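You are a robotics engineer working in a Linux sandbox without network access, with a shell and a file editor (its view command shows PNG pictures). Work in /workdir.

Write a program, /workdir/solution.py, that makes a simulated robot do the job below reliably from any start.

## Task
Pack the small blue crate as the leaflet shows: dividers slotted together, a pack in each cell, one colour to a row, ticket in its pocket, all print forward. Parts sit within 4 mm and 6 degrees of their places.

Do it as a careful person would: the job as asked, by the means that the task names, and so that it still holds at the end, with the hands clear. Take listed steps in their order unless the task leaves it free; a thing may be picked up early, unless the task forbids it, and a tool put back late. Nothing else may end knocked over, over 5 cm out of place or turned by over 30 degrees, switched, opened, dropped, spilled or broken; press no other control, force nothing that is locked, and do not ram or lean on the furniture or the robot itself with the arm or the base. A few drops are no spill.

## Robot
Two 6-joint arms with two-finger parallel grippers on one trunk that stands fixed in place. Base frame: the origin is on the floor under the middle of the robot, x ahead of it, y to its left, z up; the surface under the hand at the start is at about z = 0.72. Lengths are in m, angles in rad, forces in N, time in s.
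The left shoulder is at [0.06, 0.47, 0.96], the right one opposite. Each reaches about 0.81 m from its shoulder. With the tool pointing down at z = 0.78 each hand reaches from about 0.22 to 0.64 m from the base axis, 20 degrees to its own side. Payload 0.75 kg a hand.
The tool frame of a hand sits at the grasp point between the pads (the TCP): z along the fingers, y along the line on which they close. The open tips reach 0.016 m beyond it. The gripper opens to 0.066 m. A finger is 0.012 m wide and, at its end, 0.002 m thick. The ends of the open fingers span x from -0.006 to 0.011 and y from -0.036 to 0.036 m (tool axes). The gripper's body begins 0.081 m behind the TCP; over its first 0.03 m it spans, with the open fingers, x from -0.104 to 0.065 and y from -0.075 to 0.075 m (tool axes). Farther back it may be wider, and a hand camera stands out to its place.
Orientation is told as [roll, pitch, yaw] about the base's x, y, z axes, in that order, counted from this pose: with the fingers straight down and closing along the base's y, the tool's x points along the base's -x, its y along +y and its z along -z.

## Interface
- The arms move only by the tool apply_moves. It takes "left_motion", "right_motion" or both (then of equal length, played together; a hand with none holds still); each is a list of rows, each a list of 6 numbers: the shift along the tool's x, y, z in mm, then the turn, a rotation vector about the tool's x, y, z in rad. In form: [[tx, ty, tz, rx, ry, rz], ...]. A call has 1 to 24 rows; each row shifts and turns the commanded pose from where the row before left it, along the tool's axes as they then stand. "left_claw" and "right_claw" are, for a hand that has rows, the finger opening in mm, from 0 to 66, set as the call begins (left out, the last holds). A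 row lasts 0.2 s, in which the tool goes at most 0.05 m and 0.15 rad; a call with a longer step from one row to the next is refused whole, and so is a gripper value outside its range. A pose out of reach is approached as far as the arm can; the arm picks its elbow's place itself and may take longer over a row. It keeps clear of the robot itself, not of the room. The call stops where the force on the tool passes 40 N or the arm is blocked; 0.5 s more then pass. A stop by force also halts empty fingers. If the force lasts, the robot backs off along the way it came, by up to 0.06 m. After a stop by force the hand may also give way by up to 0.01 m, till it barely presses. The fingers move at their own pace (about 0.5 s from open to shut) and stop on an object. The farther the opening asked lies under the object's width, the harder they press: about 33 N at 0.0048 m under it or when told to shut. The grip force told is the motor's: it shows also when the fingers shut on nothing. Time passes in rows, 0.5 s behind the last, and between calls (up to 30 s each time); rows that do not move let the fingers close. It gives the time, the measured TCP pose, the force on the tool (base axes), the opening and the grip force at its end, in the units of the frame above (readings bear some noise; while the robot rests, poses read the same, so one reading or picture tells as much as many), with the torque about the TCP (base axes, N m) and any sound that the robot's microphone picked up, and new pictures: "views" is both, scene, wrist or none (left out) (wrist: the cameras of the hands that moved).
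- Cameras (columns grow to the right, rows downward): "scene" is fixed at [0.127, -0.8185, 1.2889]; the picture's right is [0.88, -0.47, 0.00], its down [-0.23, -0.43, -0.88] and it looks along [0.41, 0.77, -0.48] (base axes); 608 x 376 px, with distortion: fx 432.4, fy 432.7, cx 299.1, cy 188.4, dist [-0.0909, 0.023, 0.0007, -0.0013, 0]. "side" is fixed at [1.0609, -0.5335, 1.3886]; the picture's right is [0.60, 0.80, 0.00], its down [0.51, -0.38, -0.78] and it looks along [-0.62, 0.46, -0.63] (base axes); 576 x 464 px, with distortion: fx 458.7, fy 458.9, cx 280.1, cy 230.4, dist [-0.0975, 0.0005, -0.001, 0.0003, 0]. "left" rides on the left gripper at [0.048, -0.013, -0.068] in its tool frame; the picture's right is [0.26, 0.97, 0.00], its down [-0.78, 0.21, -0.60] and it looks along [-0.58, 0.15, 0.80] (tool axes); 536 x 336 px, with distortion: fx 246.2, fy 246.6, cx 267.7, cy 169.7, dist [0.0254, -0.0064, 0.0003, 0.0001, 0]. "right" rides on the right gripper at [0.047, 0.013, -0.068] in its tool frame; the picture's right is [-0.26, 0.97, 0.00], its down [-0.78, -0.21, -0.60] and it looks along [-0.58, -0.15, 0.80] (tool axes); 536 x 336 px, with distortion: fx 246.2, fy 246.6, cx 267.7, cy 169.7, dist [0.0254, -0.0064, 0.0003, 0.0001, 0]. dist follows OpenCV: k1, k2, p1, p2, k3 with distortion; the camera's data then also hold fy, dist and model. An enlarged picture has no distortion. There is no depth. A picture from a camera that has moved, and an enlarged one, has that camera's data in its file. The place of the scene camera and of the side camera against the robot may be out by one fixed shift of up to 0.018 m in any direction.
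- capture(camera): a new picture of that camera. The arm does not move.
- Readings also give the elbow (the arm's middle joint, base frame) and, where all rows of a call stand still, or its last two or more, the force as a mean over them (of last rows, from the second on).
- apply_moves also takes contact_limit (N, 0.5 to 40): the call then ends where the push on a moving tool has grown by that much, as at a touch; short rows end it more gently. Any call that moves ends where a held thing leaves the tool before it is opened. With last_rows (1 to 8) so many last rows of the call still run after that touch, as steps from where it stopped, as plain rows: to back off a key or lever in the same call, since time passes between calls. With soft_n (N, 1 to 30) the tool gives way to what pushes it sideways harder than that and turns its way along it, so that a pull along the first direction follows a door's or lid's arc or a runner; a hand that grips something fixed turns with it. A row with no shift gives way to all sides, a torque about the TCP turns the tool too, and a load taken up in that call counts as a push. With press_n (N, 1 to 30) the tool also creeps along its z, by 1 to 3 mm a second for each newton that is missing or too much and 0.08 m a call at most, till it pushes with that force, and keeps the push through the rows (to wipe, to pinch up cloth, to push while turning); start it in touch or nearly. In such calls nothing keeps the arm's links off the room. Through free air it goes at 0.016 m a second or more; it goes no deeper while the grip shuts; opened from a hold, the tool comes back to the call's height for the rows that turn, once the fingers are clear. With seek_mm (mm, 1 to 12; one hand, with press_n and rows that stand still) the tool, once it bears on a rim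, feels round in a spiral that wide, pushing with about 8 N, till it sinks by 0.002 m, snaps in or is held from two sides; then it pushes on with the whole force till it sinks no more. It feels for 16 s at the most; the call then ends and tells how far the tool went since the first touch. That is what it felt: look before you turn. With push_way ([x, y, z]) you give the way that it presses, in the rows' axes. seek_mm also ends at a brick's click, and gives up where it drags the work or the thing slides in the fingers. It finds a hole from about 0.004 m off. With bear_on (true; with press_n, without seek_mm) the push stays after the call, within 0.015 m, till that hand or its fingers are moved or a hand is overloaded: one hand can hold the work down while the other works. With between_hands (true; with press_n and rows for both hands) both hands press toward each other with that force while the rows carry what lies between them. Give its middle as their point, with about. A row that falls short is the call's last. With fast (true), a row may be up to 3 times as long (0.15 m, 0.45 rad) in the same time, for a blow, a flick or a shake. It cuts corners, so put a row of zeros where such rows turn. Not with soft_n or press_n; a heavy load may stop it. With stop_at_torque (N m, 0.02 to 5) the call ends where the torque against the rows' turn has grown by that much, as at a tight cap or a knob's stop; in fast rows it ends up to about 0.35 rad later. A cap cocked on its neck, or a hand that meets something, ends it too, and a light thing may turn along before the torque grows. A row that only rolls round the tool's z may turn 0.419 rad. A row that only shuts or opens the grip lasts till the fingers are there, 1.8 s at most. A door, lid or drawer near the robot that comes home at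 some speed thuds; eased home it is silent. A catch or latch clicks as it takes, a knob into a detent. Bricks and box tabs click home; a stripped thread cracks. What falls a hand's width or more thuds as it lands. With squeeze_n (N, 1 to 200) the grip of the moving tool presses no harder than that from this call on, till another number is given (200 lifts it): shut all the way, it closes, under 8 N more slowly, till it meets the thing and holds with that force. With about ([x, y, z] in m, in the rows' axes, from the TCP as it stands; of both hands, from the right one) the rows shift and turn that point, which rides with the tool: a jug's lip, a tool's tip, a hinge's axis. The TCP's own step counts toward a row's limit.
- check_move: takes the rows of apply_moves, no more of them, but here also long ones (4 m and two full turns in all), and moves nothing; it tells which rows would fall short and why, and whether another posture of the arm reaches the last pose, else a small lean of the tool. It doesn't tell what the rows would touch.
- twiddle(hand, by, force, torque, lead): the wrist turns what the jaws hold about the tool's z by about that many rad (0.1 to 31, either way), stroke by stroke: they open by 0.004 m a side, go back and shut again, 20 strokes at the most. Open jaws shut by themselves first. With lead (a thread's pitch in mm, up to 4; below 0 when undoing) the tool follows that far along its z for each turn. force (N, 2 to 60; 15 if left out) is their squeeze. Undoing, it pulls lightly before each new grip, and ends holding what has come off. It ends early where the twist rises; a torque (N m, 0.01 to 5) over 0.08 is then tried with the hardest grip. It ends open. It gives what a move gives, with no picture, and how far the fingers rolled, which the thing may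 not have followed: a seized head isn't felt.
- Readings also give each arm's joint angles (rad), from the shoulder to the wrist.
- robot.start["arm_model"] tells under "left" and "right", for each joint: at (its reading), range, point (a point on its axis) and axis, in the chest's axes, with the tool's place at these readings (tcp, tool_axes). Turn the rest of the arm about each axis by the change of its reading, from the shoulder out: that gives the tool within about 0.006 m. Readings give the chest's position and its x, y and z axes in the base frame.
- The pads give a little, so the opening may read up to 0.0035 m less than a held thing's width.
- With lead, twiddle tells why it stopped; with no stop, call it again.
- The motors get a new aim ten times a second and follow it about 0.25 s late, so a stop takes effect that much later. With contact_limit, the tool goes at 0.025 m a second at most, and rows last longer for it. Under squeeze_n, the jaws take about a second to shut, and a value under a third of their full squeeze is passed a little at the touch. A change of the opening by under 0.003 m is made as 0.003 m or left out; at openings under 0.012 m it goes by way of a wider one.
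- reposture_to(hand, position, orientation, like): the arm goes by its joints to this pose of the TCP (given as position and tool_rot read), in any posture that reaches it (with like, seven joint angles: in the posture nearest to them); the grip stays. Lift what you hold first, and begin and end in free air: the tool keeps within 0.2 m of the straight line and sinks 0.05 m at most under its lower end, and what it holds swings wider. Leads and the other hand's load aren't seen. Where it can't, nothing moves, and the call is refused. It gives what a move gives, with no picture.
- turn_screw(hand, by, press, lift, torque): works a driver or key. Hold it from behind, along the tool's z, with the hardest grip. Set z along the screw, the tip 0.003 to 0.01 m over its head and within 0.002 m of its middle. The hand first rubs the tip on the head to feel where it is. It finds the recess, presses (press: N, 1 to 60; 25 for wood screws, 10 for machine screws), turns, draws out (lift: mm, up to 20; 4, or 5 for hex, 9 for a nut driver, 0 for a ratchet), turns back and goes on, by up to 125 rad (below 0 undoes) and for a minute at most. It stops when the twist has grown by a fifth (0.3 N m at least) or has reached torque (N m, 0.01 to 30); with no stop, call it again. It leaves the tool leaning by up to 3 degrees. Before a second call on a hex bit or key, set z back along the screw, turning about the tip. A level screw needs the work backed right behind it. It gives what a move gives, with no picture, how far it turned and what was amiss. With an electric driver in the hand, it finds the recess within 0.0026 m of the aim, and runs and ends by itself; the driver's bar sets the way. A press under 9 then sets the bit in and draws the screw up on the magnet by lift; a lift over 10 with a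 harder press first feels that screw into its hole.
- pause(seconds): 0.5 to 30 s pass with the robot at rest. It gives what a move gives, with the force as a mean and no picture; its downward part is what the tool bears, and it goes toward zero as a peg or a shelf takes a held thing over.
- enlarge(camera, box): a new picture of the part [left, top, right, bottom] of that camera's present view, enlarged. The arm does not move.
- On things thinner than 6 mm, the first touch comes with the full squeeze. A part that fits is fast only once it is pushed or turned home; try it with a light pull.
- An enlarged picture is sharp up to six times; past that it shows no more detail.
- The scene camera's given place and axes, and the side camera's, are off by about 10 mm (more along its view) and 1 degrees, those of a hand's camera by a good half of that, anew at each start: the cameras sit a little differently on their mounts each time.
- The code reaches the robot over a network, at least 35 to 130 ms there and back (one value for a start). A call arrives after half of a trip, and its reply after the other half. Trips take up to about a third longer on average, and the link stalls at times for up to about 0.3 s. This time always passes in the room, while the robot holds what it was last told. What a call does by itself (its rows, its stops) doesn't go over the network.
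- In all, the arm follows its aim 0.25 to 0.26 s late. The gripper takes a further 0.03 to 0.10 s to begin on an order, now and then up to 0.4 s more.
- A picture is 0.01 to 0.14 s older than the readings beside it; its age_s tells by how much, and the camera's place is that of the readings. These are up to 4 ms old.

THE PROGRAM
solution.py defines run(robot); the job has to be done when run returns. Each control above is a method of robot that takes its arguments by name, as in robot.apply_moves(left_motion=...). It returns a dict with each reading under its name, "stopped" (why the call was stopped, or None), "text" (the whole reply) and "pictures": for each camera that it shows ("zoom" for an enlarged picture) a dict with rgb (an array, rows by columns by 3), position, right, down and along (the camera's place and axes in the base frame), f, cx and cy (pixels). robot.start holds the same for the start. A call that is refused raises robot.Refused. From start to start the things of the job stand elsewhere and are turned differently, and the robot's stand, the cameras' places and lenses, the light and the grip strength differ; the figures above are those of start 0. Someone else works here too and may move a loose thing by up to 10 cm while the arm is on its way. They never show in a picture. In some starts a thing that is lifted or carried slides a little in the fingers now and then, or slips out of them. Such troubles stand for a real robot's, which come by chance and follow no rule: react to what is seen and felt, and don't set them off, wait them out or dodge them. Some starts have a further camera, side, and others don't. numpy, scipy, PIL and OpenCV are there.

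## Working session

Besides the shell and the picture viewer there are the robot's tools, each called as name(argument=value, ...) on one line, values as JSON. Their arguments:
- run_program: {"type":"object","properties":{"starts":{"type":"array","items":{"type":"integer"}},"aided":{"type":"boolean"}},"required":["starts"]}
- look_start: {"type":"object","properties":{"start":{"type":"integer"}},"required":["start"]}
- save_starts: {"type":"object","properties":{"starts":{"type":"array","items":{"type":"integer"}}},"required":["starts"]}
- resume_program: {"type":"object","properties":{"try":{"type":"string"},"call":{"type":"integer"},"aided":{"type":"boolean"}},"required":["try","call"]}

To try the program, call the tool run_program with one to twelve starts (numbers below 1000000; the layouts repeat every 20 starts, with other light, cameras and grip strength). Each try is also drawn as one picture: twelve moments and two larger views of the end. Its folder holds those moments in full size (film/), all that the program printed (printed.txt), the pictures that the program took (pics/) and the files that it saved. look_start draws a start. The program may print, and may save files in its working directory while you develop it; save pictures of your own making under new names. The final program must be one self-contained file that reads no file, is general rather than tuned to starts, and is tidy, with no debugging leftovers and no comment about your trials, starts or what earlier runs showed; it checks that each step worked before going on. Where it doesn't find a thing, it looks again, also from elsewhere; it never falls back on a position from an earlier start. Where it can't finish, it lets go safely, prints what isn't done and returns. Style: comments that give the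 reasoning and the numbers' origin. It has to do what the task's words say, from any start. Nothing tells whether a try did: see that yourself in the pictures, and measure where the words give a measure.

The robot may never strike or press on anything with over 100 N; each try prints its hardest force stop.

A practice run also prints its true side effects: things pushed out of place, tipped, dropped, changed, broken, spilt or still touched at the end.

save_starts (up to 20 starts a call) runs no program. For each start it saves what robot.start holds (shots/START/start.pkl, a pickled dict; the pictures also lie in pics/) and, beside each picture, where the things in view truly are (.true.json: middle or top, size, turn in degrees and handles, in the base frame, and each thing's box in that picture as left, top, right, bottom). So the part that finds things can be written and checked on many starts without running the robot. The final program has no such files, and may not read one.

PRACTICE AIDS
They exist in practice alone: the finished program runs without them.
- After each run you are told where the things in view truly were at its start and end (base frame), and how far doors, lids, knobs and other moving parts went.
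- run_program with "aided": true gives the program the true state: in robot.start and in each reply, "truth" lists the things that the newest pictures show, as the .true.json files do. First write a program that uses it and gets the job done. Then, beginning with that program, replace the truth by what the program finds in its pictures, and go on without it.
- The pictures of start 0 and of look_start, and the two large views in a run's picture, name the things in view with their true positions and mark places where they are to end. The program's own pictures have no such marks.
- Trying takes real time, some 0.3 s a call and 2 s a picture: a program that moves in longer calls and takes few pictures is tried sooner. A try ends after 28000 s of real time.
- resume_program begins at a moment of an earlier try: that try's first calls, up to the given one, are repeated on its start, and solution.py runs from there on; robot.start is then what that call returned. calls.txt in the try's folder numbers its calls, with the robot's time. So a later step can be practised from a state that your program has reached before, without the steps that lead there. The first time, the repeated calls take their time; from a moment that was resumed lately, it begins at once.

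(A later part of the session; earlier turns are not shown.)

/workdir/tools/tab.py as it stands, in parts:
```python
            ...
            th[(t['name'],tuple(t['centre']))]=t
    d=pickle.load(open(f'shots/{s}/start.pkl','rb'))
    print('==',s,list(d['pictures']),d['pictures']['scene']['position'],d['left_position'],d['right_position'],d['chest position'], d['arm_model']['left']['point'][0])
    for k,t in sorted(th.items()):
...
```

```bash
cd /workdir && cat > tools/sheet.py <<'E'
import pickle,numpy as np,cv2,sys
for cam in ['scene','left','right']:
    ims=[]
    for s in range(20):
        d=pickle.load(open(f'shots/{s}/start.pkl','rb'))
        im=d['pictures'][cam]['rgb']
        if cam=='left' : print(s,[(c,p['rgb'].shape[:2],p['f']) for c,p in d['pictures'].items()])
        im=cv2.resize(im,(480,300))
        cv2.putText(im,str(s),(5,25),0,0.9,(255,0,0),2)
        ims.append(im)
    sh=np.vstack([np.hstack(ims[i*4:i*4+4]) for i in range(5)])
    cv2.imwrite(f'v/sheet_{cam}.png',sh[...,::-1])
E
python3 tools/sheet.py
```

```text
0 [('scene', (376, 608), 432.4), ('right', (336, 536), 246.2), ('left', (336, 536), 246.2), ('side', (464, 576), 458.7)]
1 [('scene', (376, 608), 472.8), ('right', (336, 536), 246.2), ('left', (336, 536), 246.2), ('side', (464, 576), 541.5)]
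2 [('scene', (376, 608), 459.9), ('right', (336, 536), 246.2), ('left', (336, 536), 246.2), ('side', (464, 576), 572.1)]
3 [('scene', (376, 608), 462.4), ('right', (336, 536), 246.2), ('left', (336, 536), 246.2), ('side', (464, 576), 449.0)]
4 [('scene', (376, 608), 454.5), ('right', (336, 536), 246.2), ('left', (336, 536), 246.2), ('side', (464, 576), 572.1)]
5 [('scene', (376, 608), 472.8), ('right', (336, 536), 246.2), ('left', (336, 536), 246.2), ('side', (464, 576), 554.8)]
6 [('scene', (376, 608), 449.5), ('right', (336, 536), 246.2), ('left', (336, 536), 246.2), ('side', (464, 576), 453.9)]
7 [('scene', (376, 608), 472.8), ('right', (336, 536), 246.2), ('left', (336, 536), 246.2), ('side', (464, 576), 539.7)]
8 [('scene', (376, 608), 436.3), ('right', (336, 536), 246.2), ('left', (336, 536), 246.2), ('side', (464, 576), 451.7)]
9 [('scene', (376, 608), 425.2), ('right', (336, 536), 246.2), ('left', (336, 536), 246.2), ('side', (464, 576), 572.1)]
10 [('scene', (376, 608), 472.8), ('right', (336, 536), 246.2), ('left', (336, 536), 246.2), ('side', (464, 576), 572.1)]
11 [('scene', (376, 608), 472.8), ('right', (336, 536), 246.2), ('left', (336, 536), 246.2), ('side', (464, 576), 572.1)]
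12 [('scene', (376, 608), 403.0), ('right', (336, 536), 246.2), ('left', (336, 536), 246.2), ('side', (464, 576), 423.0)]
13 [('scene', (376, 608), 466.9), ('right', (336, 536), 246.2), ('left', (336, 536), 246.2), ('side', (464, 576), 572.1)]
14 [('scene', (376, 608), 463.9), ('right', (336, 536), 246.2), ('left', (336, 536), 246.2), ('side', (464, 576), 434.4)]
15 [('scene', (376, 608), 443.0), ('right', (336, 536), 246.2), ('left', (336, 536), 246.2), ('side', (464, 576), 424.2)]
16 [('scene', (376, 608), 441.2), ('right', (336, 536), 246.2), ('left', (336, 536), 246.2), ('side', (464, 576), 572.1)]
17 [('scene', (376, 608), 472.8), ('right', (336, 536), 246.2), ('left', (336, 536), 246.2), ('side', (464, 576), 572.1)]
18 [('scene', (376, 608), 397.7), ('right', (336, 536), 246.2), ('left', (336, 536), 246.2), ('side', (464, 576), 572.1)]
19 [('scene', (376, 608), 467.6), ('right', (336, 536), 246.2), ('left', (336, 536), 246.2), ('side', (464, 576), 572.1)]
```

View /workdir/v/sheet_scene.png

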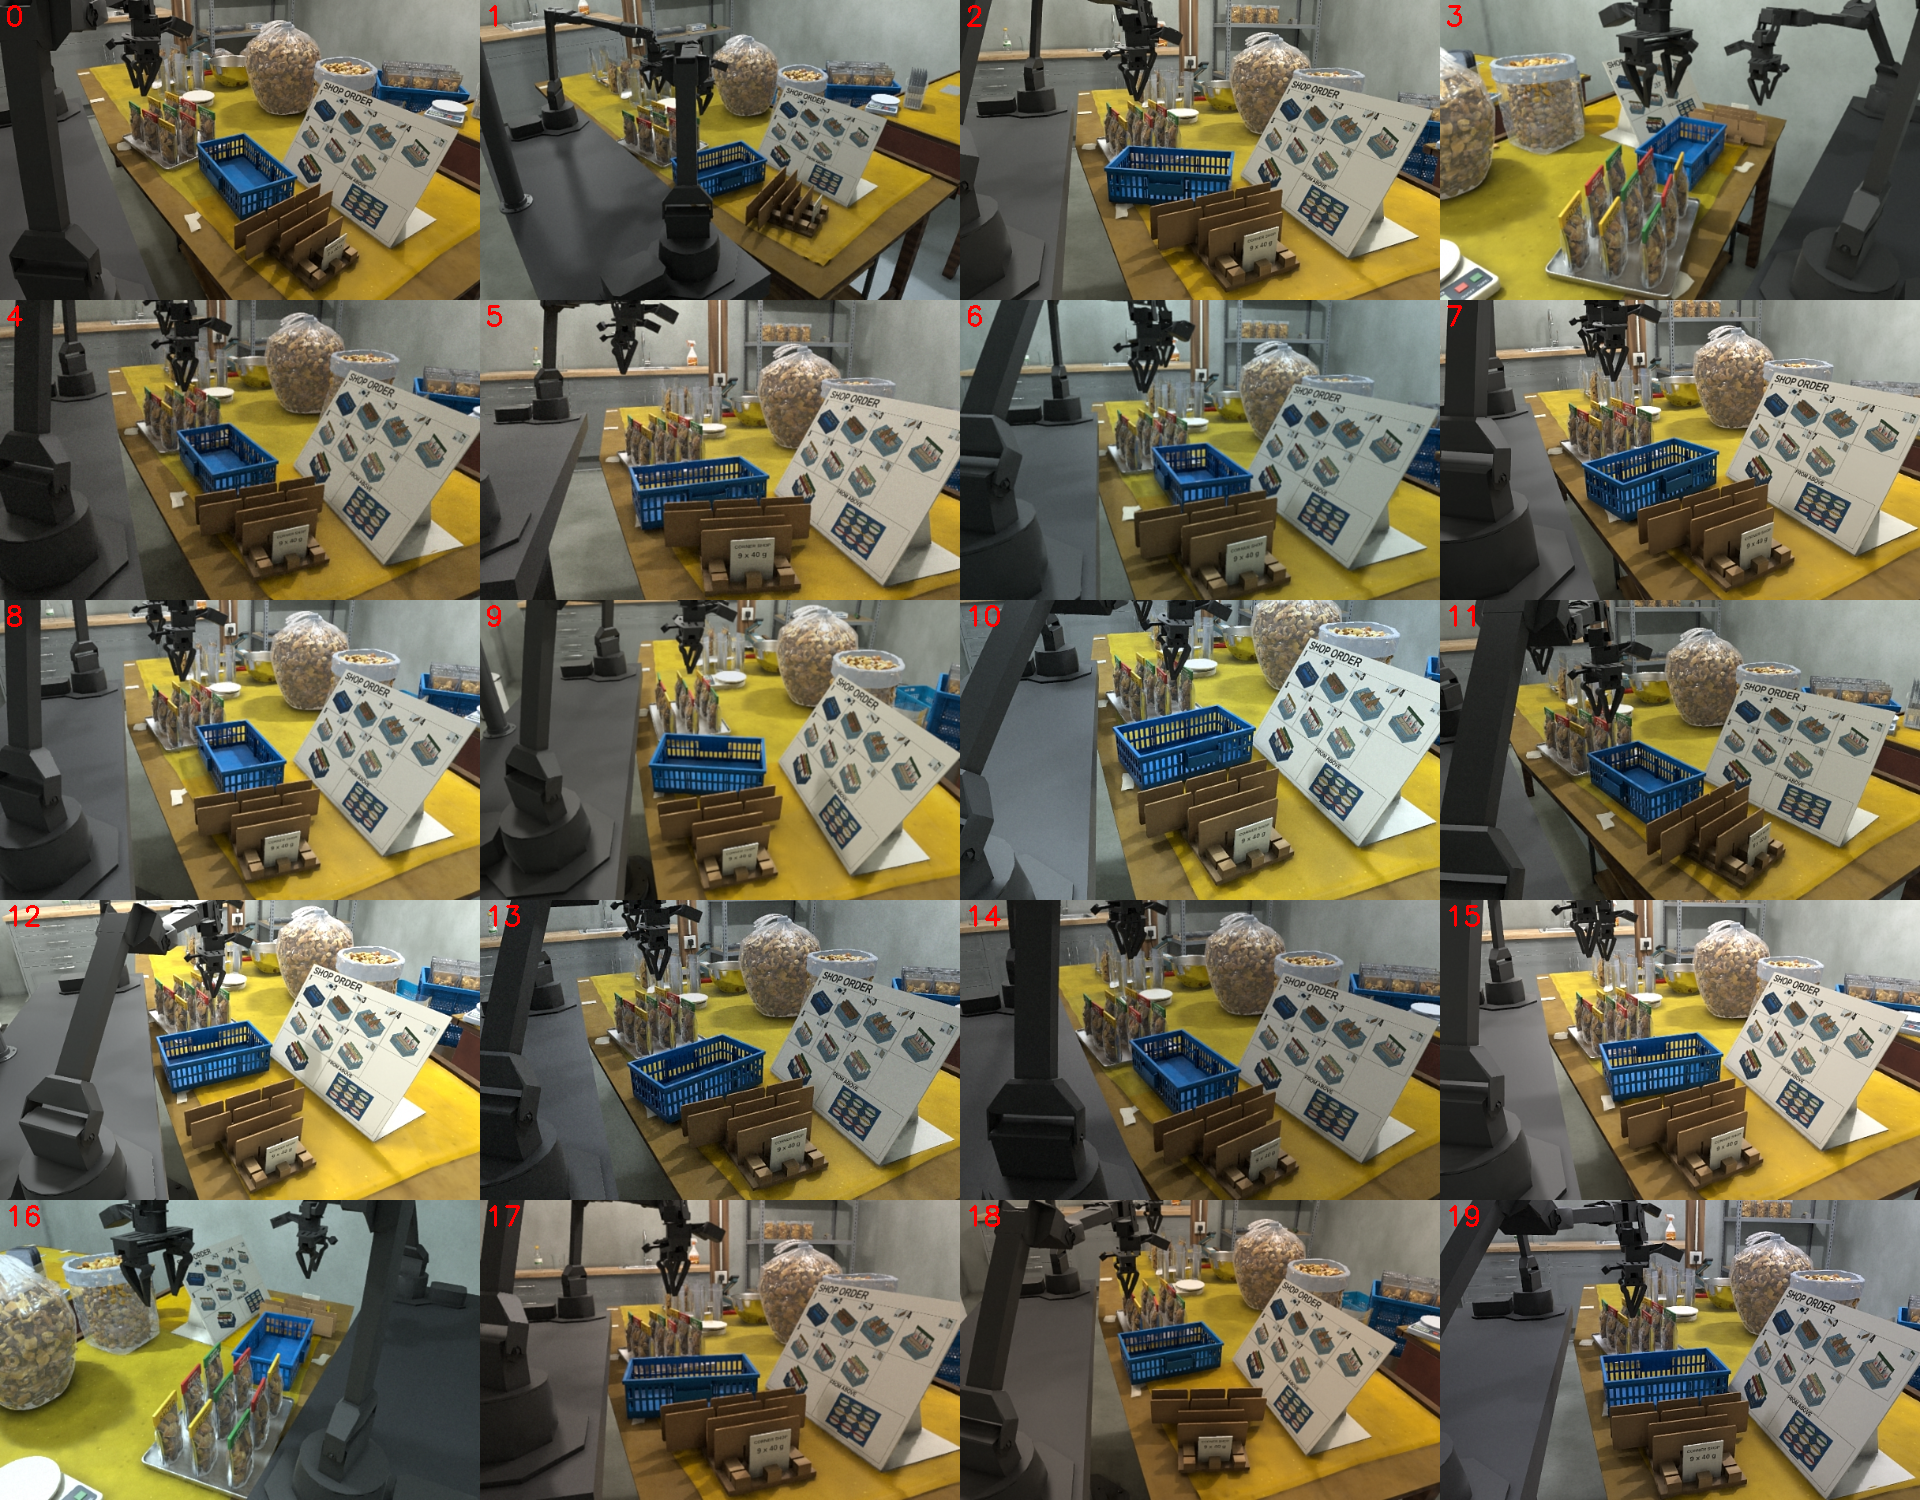

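```bash
cd /workdir && cat > solution.py <<'E'
import numpy as np, pickle
def run(robot):
    print(dir(robot))
    for box in ([360,40,608,330],[385,70,490,150],[460,90,560,170],[520,110,608,200],[370,130,470,200],[420,140,520,230],[350,180,440,260],[400,210,510,300],[100,110,320,240],[140,200,330,370],[200,280,320,370],[100,50,220,150]):
        r=robot.enlarge(camera='scene',box=box)
        p=r['pictures']['zoom']
        print(box,p['rgb'].shape,{k:v for k,v in p.items() if k!='rgb'})
    print(r['text'])
    print(r.keys())
E
```

```text
(no output)
```

run_program(starts=[10], aided=true)

```text
start 10: the program ran to its end; ended at 1 s after 12 calls; force stops 0; side effects: none; picture: runs/003_start10/film.png
truly, at the start (base frame, m): small crate middle [0.381, 0.025, 0.764], turned 16.0 degrees; long divider middle [0.384, -0.172, 0.765], turned 13.0 degrees; short divider middle [0.402, -0.25, 0.765], turned 13.0 degrees; long divider middle [0.393, -0.211, 0.765], turned 13.0 degrees; short divider middle [0.411, -0.289, 0.765], turned 13.0 degrees; order ticket middle [0.42, -0.328, 0.766], turned 13.0 degrees; garlic pack middle [0.347, 0.413, 0.794], turned -80.0 degrees; garlic pack middle [0.445, 0.324, 0.794], turned -78.0 degrees; garlic pack middle [0.249, 0.502, 0.794], turned -81.0 degrees; salted pack middle [0.401, 0.534, 0.794], turned -75.0 degrees; salted pack middle [0.293, 0.292, 0.794], turned -77.0 degrees; salted pack middle [0.325, 0.518, 0.794], turned -78.0 degrees; chilli pack middle [0.271, 0.397, 0.794], turned -75.0 degrees; chilli pack middle [0.369, 0.308, 0.794], turned -81.0 degrees; chilli pack middle [0.423, 0.429, 0.794], turned -77.0 degrees; flavour tray middle [0.347, 0.413, 0.727], turned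 -78.0 degrees
truly, at the end (base frame, m): small crate middle [0.381, 0.025, 0.764], turned 16.0 degrees; long divider middle [0.384, -0.172, 0.765], turned 13.0 degrees; short divider middle [0.402, -0.25, 0.765], turned 13.0 degrees; long divider middle [0.393, -0.211, 0.765], turned 13.0 degrees; short divider middle [0.411, -0.289, 0.765], turned 13.0 degrees; order ticket middle [0.42, -0.328, 0.766], turned 13.0 degrees; garlic pack middle [0.347, 0.413, 0.794], turned -80.0 degrees; garlic pack middle [0.445, 0.324, 0.794], turned -78.0 degrees; garlic pack middle [0.249, 0.502, 0.794], turned -81.0 degrees; salted pack middle [0.401, 0.534, 0.794], turned -75.0 degrees; salted pack middle [0.293, 0.292, 0.794], turned -77.0 degrees; salted pack middle [0.325, 0.518, 0.794], turned -78.0 degrees; chilli pack middle [0.271, 0.397, 0.794], turned -75.0 degrees; chilli pack middle [0.369, 0.308, 0.794], turned -81.0 degrees; chilli pack middle [0.423, 0.429, 0.794], turned -77.0 degrees; flavour tray middle [0.347, 0.413, 0.727], turned -78.0 degrees
]), 'right': array([ 0.973, -0.231,  0.   ]), 'down': array([-0.1117, -0.4704, -0.8754]), 'along': array([ 0.2022,  0.8517, -0.4834]), 'f': 1903.3, 'cx': -719.5, 'cy': 329.7, 'age_s': 0.033}
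[370, 130, 470, 200] (378, 608, 3) {'position': array([ 0.2402, -0.7553,  1.1944]), 'right': array([ 0.973, -0.231,  0.   ]), 'down': array([-0.1117, -0.4704, -0.8754]), 'along': array([ 0.2022,  0.8517, -0.4834]), 'f': 2515.2, 'cx': -346.5, 'cy': 315.2, 'age_s': 0.027}
[420, 140, 520, 230] (378, 608, 3) {'position': array([ 0.2402, -0.7553,  1.1944]), 'right': array([ 0.973, -0.231,  0.   ]), 'down': array([-0.1117, -0.4704, -0.8754]), 'along': array([ 0.2022,  0.8517, -0.4834]), 'f': 1941.0, 'cx': -409.8, 'cy': 203.3, 'age_s': 0.04}
[350, 180, 440, 260] (378, 608, 3) {'position': array([ 0.2402, -0.7553,  1.1944]), 'right': array([ 0.973, -0.231,  0.   ]), 'down': array([-0.1117, -0.4704, -0.8754]), 'along': array([ 0.2022,  0.8517, -0.4834]), 'f': 2209.9, 'cx': -148.3, 'cy': 39.7, 'age_s': 0.043}
[400, 210, 510, 300] (378, 608, 3) {'position': array([ 0.2402, -0.7553,  1.1944]), 'right': array([ 0.973, -0.231,  0.   ]), 'down': array([-0.1117, -0.4704, -0.8754]), 'along': array([ 0.2022,  0.8517, -0.4834]), 'f': 1931.9, 'cx': -344.9, 'cy': -88.7, 'age_s': 0.023}
[100, 110, 320, 240] (378, 608, 3) {'position': array([ 0.2402, -0.7553,  1.1944]), 'right': array([ 0.973, -0.231,  0.   ]), 'down': array([-0.1117, -0.4704, -0.8754]), 'along': array([ 0.2022,  0.8517, -0.4834]), 'f': 1286.1, 'cx': 550.8, 'cy': 226.1, 'age_s': 0.026}
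[140, 200, 330, 370] (378, 608, 3) {'position': array([ 0.2402, -0.7553,  1.1944]), 'right': array([ 0.973, -0.231,  0.   ]), 'down': array([-0.1117, -0.4704, -0.8754]), 'along': array([ 0.2022,  0.8517, -0.4834]), 'f': 1027.2, 'cx': 446.2, 'cy': -25.4, 'age_s': 0.029}
[200, 280, 320, 370] (378, 608, 3) {'position': array([ 0.2402, -0.7553,  1.1944]), 'right': array([ 0.973, -0.231,  0.   ]), 'down': array([-0.1117, -0.4704, -0.8754]), 'along': array([ 0.2022,  0.8517, -0.4834]), 'f': 1928.2, 'cx': 465.7, 'cy': -374.5, 'age_s': 0.043}
[100, 50, 220, 150] (378, 608, 3) {'position': array([ 0.2402, -0.7553,  1.1944]), 'right': array([ 0.973, -0.231,  0.   ]), 'down': array([-0.1117, -0.4704, -0.8754]), 'along': array([ 0.2022,  0.8517, -0.4834]), 'f': 1731.8, 'cx': 822.0, 'cy': 518.6, 'age_s': 0.046}
3.66 times; it has an f, cx and cy of its own
dict_keys(['stopped', 'text', '3.66 times; it has an f, cx and cy of its own', 'truth', 'pictures'])
```

```bash
cd /workdir && ls -R runs/003_start10 | head -80; head -c 1500 runs/003_start10/printed.txt; cat runs/003_start10/calls.txt; cat > tools/mont.py <<'E'
import sys,cv2,numpy as np
out=sys.argv[1]; cols=int(sys.argv[2]); sc=float(sys.argv[3])
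ims=[cv2.imread(f) for f in sys.argv[4:]]
h=max(i.shape[0] for i in ims); w=max(i.shape[1] for i in ims)
P=[]
for f,i in zip(sys.argv[4:],ims):
    p=np.zeros((h,w,3),np.uint8); p[:i.shape[0],:i.shape[1]]=i
    p=cv2.resize(p,None,fx=sc,fy=sc,interpolation=cv2.INTER_AREA if sc<1 else cv2.INTER_CUBIC)
    cv2.putText(p,f.split('/')[-1][:-4],(3,14),0,0.45,(0,255,255),1)
    P.append(p)
while len(P)%cols: P.append(np.zeros_like(P[0]))
cv2.imwrite(out,np.vstack([np.hstack(P[i:i+cols]) for i in range(0,len(P),cols)]))
E
python3 tools/mont.py v/a.png 3 1 runs/003_start10/pics/*zoom.png
```

```text
runs/003_start10:
calls.txt
film
film.png
pics
printed.txt
solution.py

runs/003_start10/film:
00_0s.png
01_0s.png
02_0s.png
03_0s.png
04_0s.png
05_0s.png
06_1s.png
07_1s.png
08_1s.png
09_1s.png
10_1s.png
11_1s.png

runs/003_start10/pics:
000_left.json
000_left.png
000_right.json
000_right.png
000_scene.json
000_scene.png
000_side.json
000_side.png
001_zoom.json
001_zoom.png
002_zoom.json
002_zoom.png
003_zoom.json
003_zoom.png
004_zoom.json
004_zoom.png
005_zoom.json
005_zoom.png
006_zoom.json
006_zoom.png
007_zoom.json
007_zoom.png
008_zoom.json
008_zoom.png
009_zoom.json
009_zoom.png
010_zoom.json
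010_zoom.png
011_zoom.json
011_zoom.png
012_zoom.json
012_zoom.png
['Refused', '__class__', '__delattr__', '__dict__', '__dir__', '__doc__', '__eq__', '__firstlineno__', '__format__', '__ge__', '__getattr__', '__getattribute__', '__getstate__', '__gt__', '__hash__', '__init__', '__init_subclass__', '__le__', '__lt__', '__module__', '__ne__', '__new__', '__reduce__', '__reduce_ex__', '__repr__', '__setattr__', '__sizeof__', '__static_attributes__', '__str__', '__subclasshook__', '__weakref__', '_answer', '_n', 'start']
[360, 40, 608, 330] (378, 608, 3) {'position': array([ 0.2402, -0.7553,  1.1944]), 'right': array([ 0.973, -0.231,  0.   ]), 'down': array([-0.1117, -0.4704, -0.8754]), 'along': array([ 0.2022,  0.8517, -0.4834]), 'f': 587.5, 'cx': 198.1, 'cy': 193.6, 'age_s': 0.014}
[385, 70, 490, 150] (378, 608, 3) {'position': array([ 0.2402, -0.7553,  1.1944]), 'right': array([ 0.973, -0.231,  0.   ]), 'down': array([-0.1117, -0.4704, -0.8754]), 'along': array([ 0.2022,  0.8517, -0.4834]), 'f': 2163.4, 'cx': -340.1, 'cy': 553.8, 'age_s': 0.017}
[460, 90, 560, 170] (378, 608, 3) {'position': array([ 0.2402, -0.7553,  1.1944]), 'right': array([ 0.973, -0.231,  0.   ]), 'down': array([-0.1117, -0.4704, -0.8754]), 'along': array([ 0.2022,  0.8517, -0.4834]), 'f': 2147.7, 'cx': -678.9, 'cy': 462.2, 'age_s': 0.03}
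[520, 110, 608, 200] (378, 608, 3) {'position': array([ 0.2402, -0.7553,  1.1944]), 'right': array([ 0.973, -0.231,  0.   ]), 'down': array([-0.1117, -0.4704, -0.8754]), 'along': array([ 0.2022,  0.8517, -0.4834]), 'f': 1903.3, 'cx': -71 0.1 s enlarge
2 0.1 s enlarge
3 0.2 s enlarge
4 0.3 s enlarge
5 0.4 s enlarge
6 0.4 s enlarge
7 0.5 s enlarge
8 0.6 s enlarge
9 0.7 s enlarge
10 0.7 s enlarge
11 0.8 s enlarge
12 0.9 s enlarge
```

View /workdir/v/a.png

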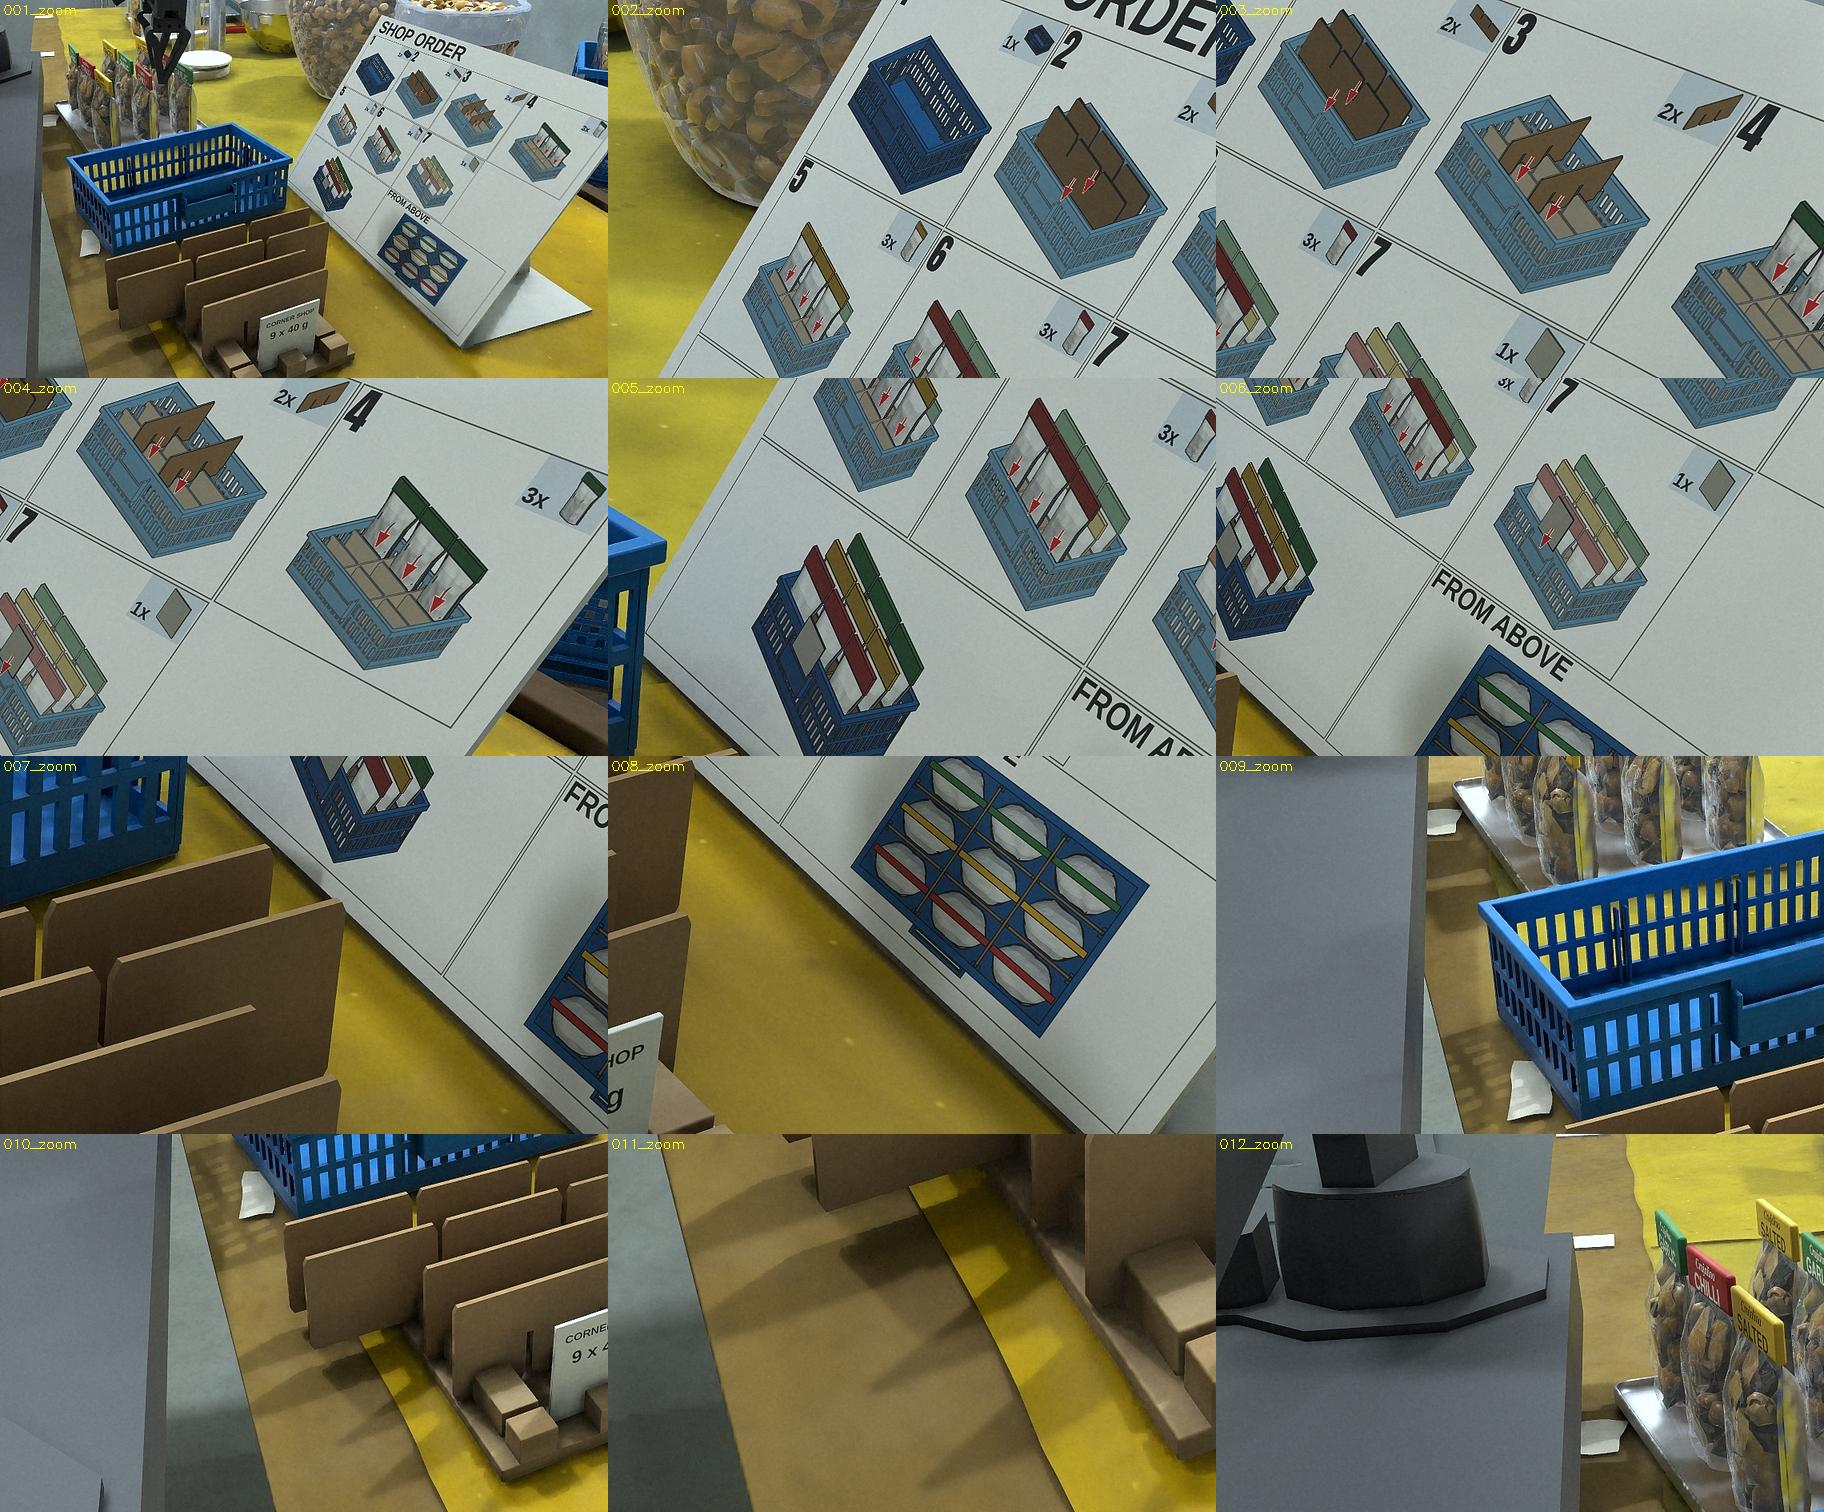

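View /workdir/runs/003_start10/film.png

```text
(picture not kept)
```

```bash
cd /workdir && mkdir -p exp && cat > exp/base.py <<'E'
import numpy as np, pickle, time
from scipy.spatial.transform import Rotation as Rot
R0=np.diag([-1.,1.,-1.])
def T(R,p):
    M=np.eye(4); M[:3,:3]=R; M[:3,3]=p; return M
def rv(v): return Rot.from_rotvec(v).as_matrix()
def lg(R): return Rot.from_matrix(R).as_rotvec()
def pose(p,roll=0,pitch=0,yaw=0): return T(Rot.from_euler('xyz',np.radians([roll,pitch,yaw])).as_matrix()@R0,p)
def read(r,h): return T(Rot.from_euler('xyz',r[h+'_tool_rot']).as_matrix()@R0,r[h+'_position'])
LOG=[]
class Arm:
    def __init__(s,robot,h):
        s.robot=robot; s.h=h; s.r=robot.start; s.cmd=read(robot.start,h)
    def go(s,G,step=0.03,turn=0.12,rest=0,claw=None,pic=False,tag='',**kw):
        d=G[:3,3]-s.cmd[:3,3]; w=lg(s.cmd[:3,:3].T@G[:3,:3])
        n=max(1,int(np.ceil(max(np.linalg.norm(d)/step,np.linalg.norm(w)/turn))))
        rows=[];R=s.cmd[:3,:3]
        for i in range(n):
            rows.append([*map(float,R.T@d/n*1000),*map(float,w/n)]); R=R@rv(w/n)
        rows+=[[0.]*6]*rest
        for i in range(0,len(rows),24):
            a={s.h+'_motion':rows[i:i+24]}
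            if claw is not None: a[s.h+'_claw']=claw
            s.r=s.robot.apply_moves(**a,**kw)
        s.cmd=G.copy()
        M=read(s.r,s.h)
        print(tag,s.h,'t',s.r['time_s'],'cmd',np.round(G[:3,3],4),'err mm',np.round((M[:3,3]-G[:3,3])*1000,1),'deg',np.round(np.degrees(lg(M[:3,:3]@G[:3,:3].T)),2),'F',s.r[s.h+'_contact_force'],'w',s.r[s.h+'_grip_width'],s.r[s.h+'_grip_force'],s.r['stopped'])
        e=dict(tag=tag,h=s.h,cmd=G.copy(),r={k:v for k,v in s.r.items() if k!='pictures'},pics=[])
        LOG.append(e)
        if pic: s.pic()
        return s.r
    def pic(s,cam=None,box=None):
        cam=cam or s.h
        r=s.robot.capture(camera=cam) if box is None else s.robot.enlarge(camera=cam,box=box)
        p=dict(list(r['pictures'].values())[0]); p['cam']=cam; p['box']=box; p['truth']=r.get('truth')
        LOG[-1]['pics'].append(p)
        return p
def save(): pickle.dump(LOG,open('log.pkl','wb'))
E
cat > exp/e1.py <<'E'
def run(robot):
    t0=time.time()
    A=Arm(robot,'right'); L=Arm(robot,'left')
    A.go(A.cmd,tag='still'); print(A.r['text'])
    A.go(pose([0.30,-0.05,0.98]),pic=True)
    A.go(A.cmd,tag='still');A.go(A.cmd,tag='still',rest=5)
    for k in range(1,7): A.go(pose([0.30+0.001*k,-0.05,0.98]),tag='x')
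    for k in range(5,-7,-1): A.go(pose([0.30+0.001*k,-0.05,0.98]),tag='x')
    for k in range(1,7): A.go(pose([0.294,-0.05,0.98+0.001*k]),tag='z')
    for k in range(5,-7,-1): A.go(pose([0.294,-0.05,0.98+0.001*k]),tag='z')
    print('real',time.time()-t0)
    A.go(pose([0.33,-0.05,0.90]),pic=True)
    A.go(A.cmd,claw=30,rest=3,pic=True)
    A.go(A.cmd,claw=0,rest=3,pic=True)
    A.pic(box=[200,110,340,200])
    A.go(pose([0.40,-0.05,0.84]),claw=66,pic=True)
    A.go(pose([0.40,-0.12,0.88],yaw=90),pic=True)
    A.go(pose([0.40,-0.03,0.84],yaw=90),pic=True)
    A.pic(box=[170,100,370,230])
    A.go(pose([0.30,-0.33,0.92],yaw=7),pic=True)
    A.go(pose([0.385,-0.273,0.85],yaw=7),pic=True)
    A.go(pose([0.40,-0.42,0.85],yaw=7),pic=True)
    A.go(pose([0.40,-0.48,0.88],yaw=97),pic=True)
    A.pic('scene');A.pic('side')
    print('real',time.time()-t0)
    save()
E
cat exp/base.py exp/e1.py > solution.py
```

```text
(no output)
```

run_program(starts=[14], aided=true)

```text
start 14: the program ran to its end; ended at 55 s after 65 calls; force stops 0; side effects: none; picture: runs/004_start14/film.png
truly, at the start (base frame, m): small crate middle [0.403, -0.053, 0.764], turned -85.0 degrees; long divider middle [0.385, -0.273, 0.765], turned 7.0 degrees; short divider middle [0.395, -0.352, 0.765], turned 7.0 degrees; long divider middle [0.39, -0.313, 0.765], turned 7.0 degrees; short divider middle [0.4, -0.392, 0.765], turned 7.0 degrees; order ticket middle [0.405, -0.432, 0.766], turned 7.0 degrees; garlic pack middle [0.344, 0.276, 0.794], turned -85.0 degrees; garlic pack middle [0.434, 0.179, 0.794], turned -83.0 degrees; garlic pack middle [0.254, 0.373, 0.794], turned -86.0 degrees; salted pack middle [0.409, 0.391, 0.794], turned -80.0 degrees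; salted pack middle [0.279, 0.161, 0.794], turned -82.0 degrees; salted pack middle [0.332, 0.382, 0.794], turned -83.0 degrees; chilli pack middle [0.267, 0.267, 0.794], turned -80.0 degrees; chilli pack middle [0.356, 0.17, 0.794], turned -86.0 degrees; chilli pack middle [0.421, 0.285, 0.794], turned -82.0 degrees; flavour tray middle [0.344, 0.276, 0.727], turned -83.0 degrees
truly, at the end (base frame, m): small crate middle [0.403, -0.053, 0.764], turned -85.0 degrees; long divider middle [0.385, -0.273, 0.765], turned 7.0 degrees; short divider middle [0.395, -0.352, 0.765], turned 7.0 degrees; long divider middle [0.39, -0.313, 0.765], turned 7.0 degrees; short divider middle [0.4, -0.392, 0.765], turned 7.0 degrees; order ticket middle [0.405, -0.432, 0.766], turned 7.0 degrees; garlic pack middle [0.344, 0.276, 0.794], turned -85.0 degrees; garlic pack middle [0.434, 0.179, 0.794], turned -83.0 degrees; garlic pack middle [0.254, 0.373, 0.794], turned -86.0 degrees; salted pack middle [0.409, 0.391, 0.794], turned -80.0 degrees; salted pack middle [0.279, 0.161, 0.794], turned -82.0 degrees; salted pack middle [0.332, 0.382, 0.794], turned -83.0 degrees; chilli pack middle [0.267, 0.267, 0.794], turned -80.0 degrees; chilli pack middle [0.356, 0.17, 0.794], turned -86.0 degrees; chilli pack middle [0.421, 0.285, 0.794], turned -82.0 degrees; divider stand middle [0.395, -0.352, 0.734], turned -83.0 degrees
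t 26.5 cmd [ 0.294 -0.05   0.983] err mm [ 0.8 -0.2 -4.2] deg [-0.4   0.4   0.12] F [0.2, 0.0, -0.6] w 0.066 0.0 None
z right t 27.3 cmd [ 0.294 -0.05   0.982] err mm [ 0.8 -0.1 -3.1] deg [-0.4   0.4   0.12] F [1.1, 1.7, 0.2] w 0.066 0.0 None
z right t 28.1 cmd [ 0.294 -0.05   0.981] err mm [ 1.2  0.6 -2. ] deg [-0.11  0.29  0.11] F [3.7, 6.0, 1.9] w 0.066 0.1 None
z right t 28.9 cmd [ 0.294 -0.05   0.98 ] err mm [ 1.2  0.5 -1.2] deg [-0.11  0.29  0.11] F [3.0, 4.6, 1.2] w 0.066 0.0 None
z right t 29.7 cmd [ 0.294 -0.05   0.979] err mm [ 1.2  0.3 -1.9] deg [-0.11  0.29  0.11] F [3.4, 6.1, 1.8] w 0.066 0.1 None
z right t 30.5 cmd [ 0.294 -0.05   0.978] err mm [ 1.4  0.8 -1.2] deg [-0.    0.23  0.11] F [3.8, 5.6, 1.8] w 0.066 0.0 None
z right t 31.3 cmd [ 0.294 -0.05   0.977] err mm [ 0.9  0.4 -2.1] deg [-0.11  0.29  0.11] F [3.4, 5.4, 2.0] w 0.066 0.0 None
z right t 32.1 cmd [ 0.294 -0.05   0.976] err mm [ 1.   0.6 -1.3] deg [-0.    0.23  0.11] F [2.8, 5.2, 2.6] w 0.066 0.1 None
z right t 32.9 cmd [ 0.294 -0.05   0.975] err mm [ 0.9  0.6 -0.4] deg [-0.    0.23  0.11] F [2.4, 4.5, 2.0] w 0.066 0.1 None
z right t 33.6 cmd [ 0.294 -0.05   0.974] err mm [1.2 0.9 0. ] deg [0.06 0.06 0.11] F [3.3, 4.8, 2.2] w 0.066 0.0 None
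real 29.923508882522583
 right t 34.9 cmd [ 0.33 -0.05  0.9 ] err mm [-1.5  1.2  9.6] deg [ 0.97 -0.4   0.  ] F [1.4, 2.7, 2.3] w 0.066 0.1 None
 right t 36.5 cmd [ 0.33 -0.05  0.9 ] err mm [-1.1  0.9  7.9] deg [ 0.92 -0.29  0.  ] F [0.3, 1.6, 3.0] w 0.03 0.0 None
 right t 38.2 cmd [ 0.33 -0.05  0.9 ] err mm [-0.6  0.2  7. ] deg [ 0.8 -0.4  0. ] F [0.1, 0.5, 1.8] w 0.0 25.6 None
 right t 39.8 cmd [ 0.4  -0.05  0.84] err mm [-4.3 -1.2  5.6] deg [0.11 0.29 0.11] F [-5.9, -7.7, -0.4] w 0.066 0.1 None
 right t 43.3 cmd [ 0.4  -0.12  0.88] err mm [ -1.5   0.7 -12.6] deg [-0.91  1.21 -0.28] F [6.4, 7.4, -0.5] w 0.066 0.0 None
 right t 44.8 cmd [ 0.4  -0.03  0.84] err mm [ 1.9 -0.8  4.6] deg [ 0.29 -0.11 -0.1 ] F [-6.4, -8.3, -0.4] w 0.066 0.1 None
 right t 48.2 cmd [ 0.3  -0.33  0.92] err mm [ 1.6  3.6 -1.1] deg [0.46 0.46 0.62] F [5.1, 2.6, -1.4] w 0.066 0.0 None
 right t 49.9 cmd [ 0.385 -0.273  0.85 ] err mm [-2.9 -2.2  4.6] deg [0.35 0.45 0.22] F [-4.2, -2.9, 1.5] w 0.066 0.1 None
 right t 51.6 cmd [ 0.4  -0.42  0.85] err mm [-2.   5.  -6.3] deg [ 0.74  1.48 -0.02] F [7.6, 1.3, -1.9] w 0.066 0.1 None
 right t 55.1 cmd [ 0.4  -0.48  0.88] err mm [ -5.1   3.6 -11.2] deg [1.24 1.65 0.02] F [0.2, -0.7, -4.3] w 0.066 0.0 None
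real 56.992875814437866
```

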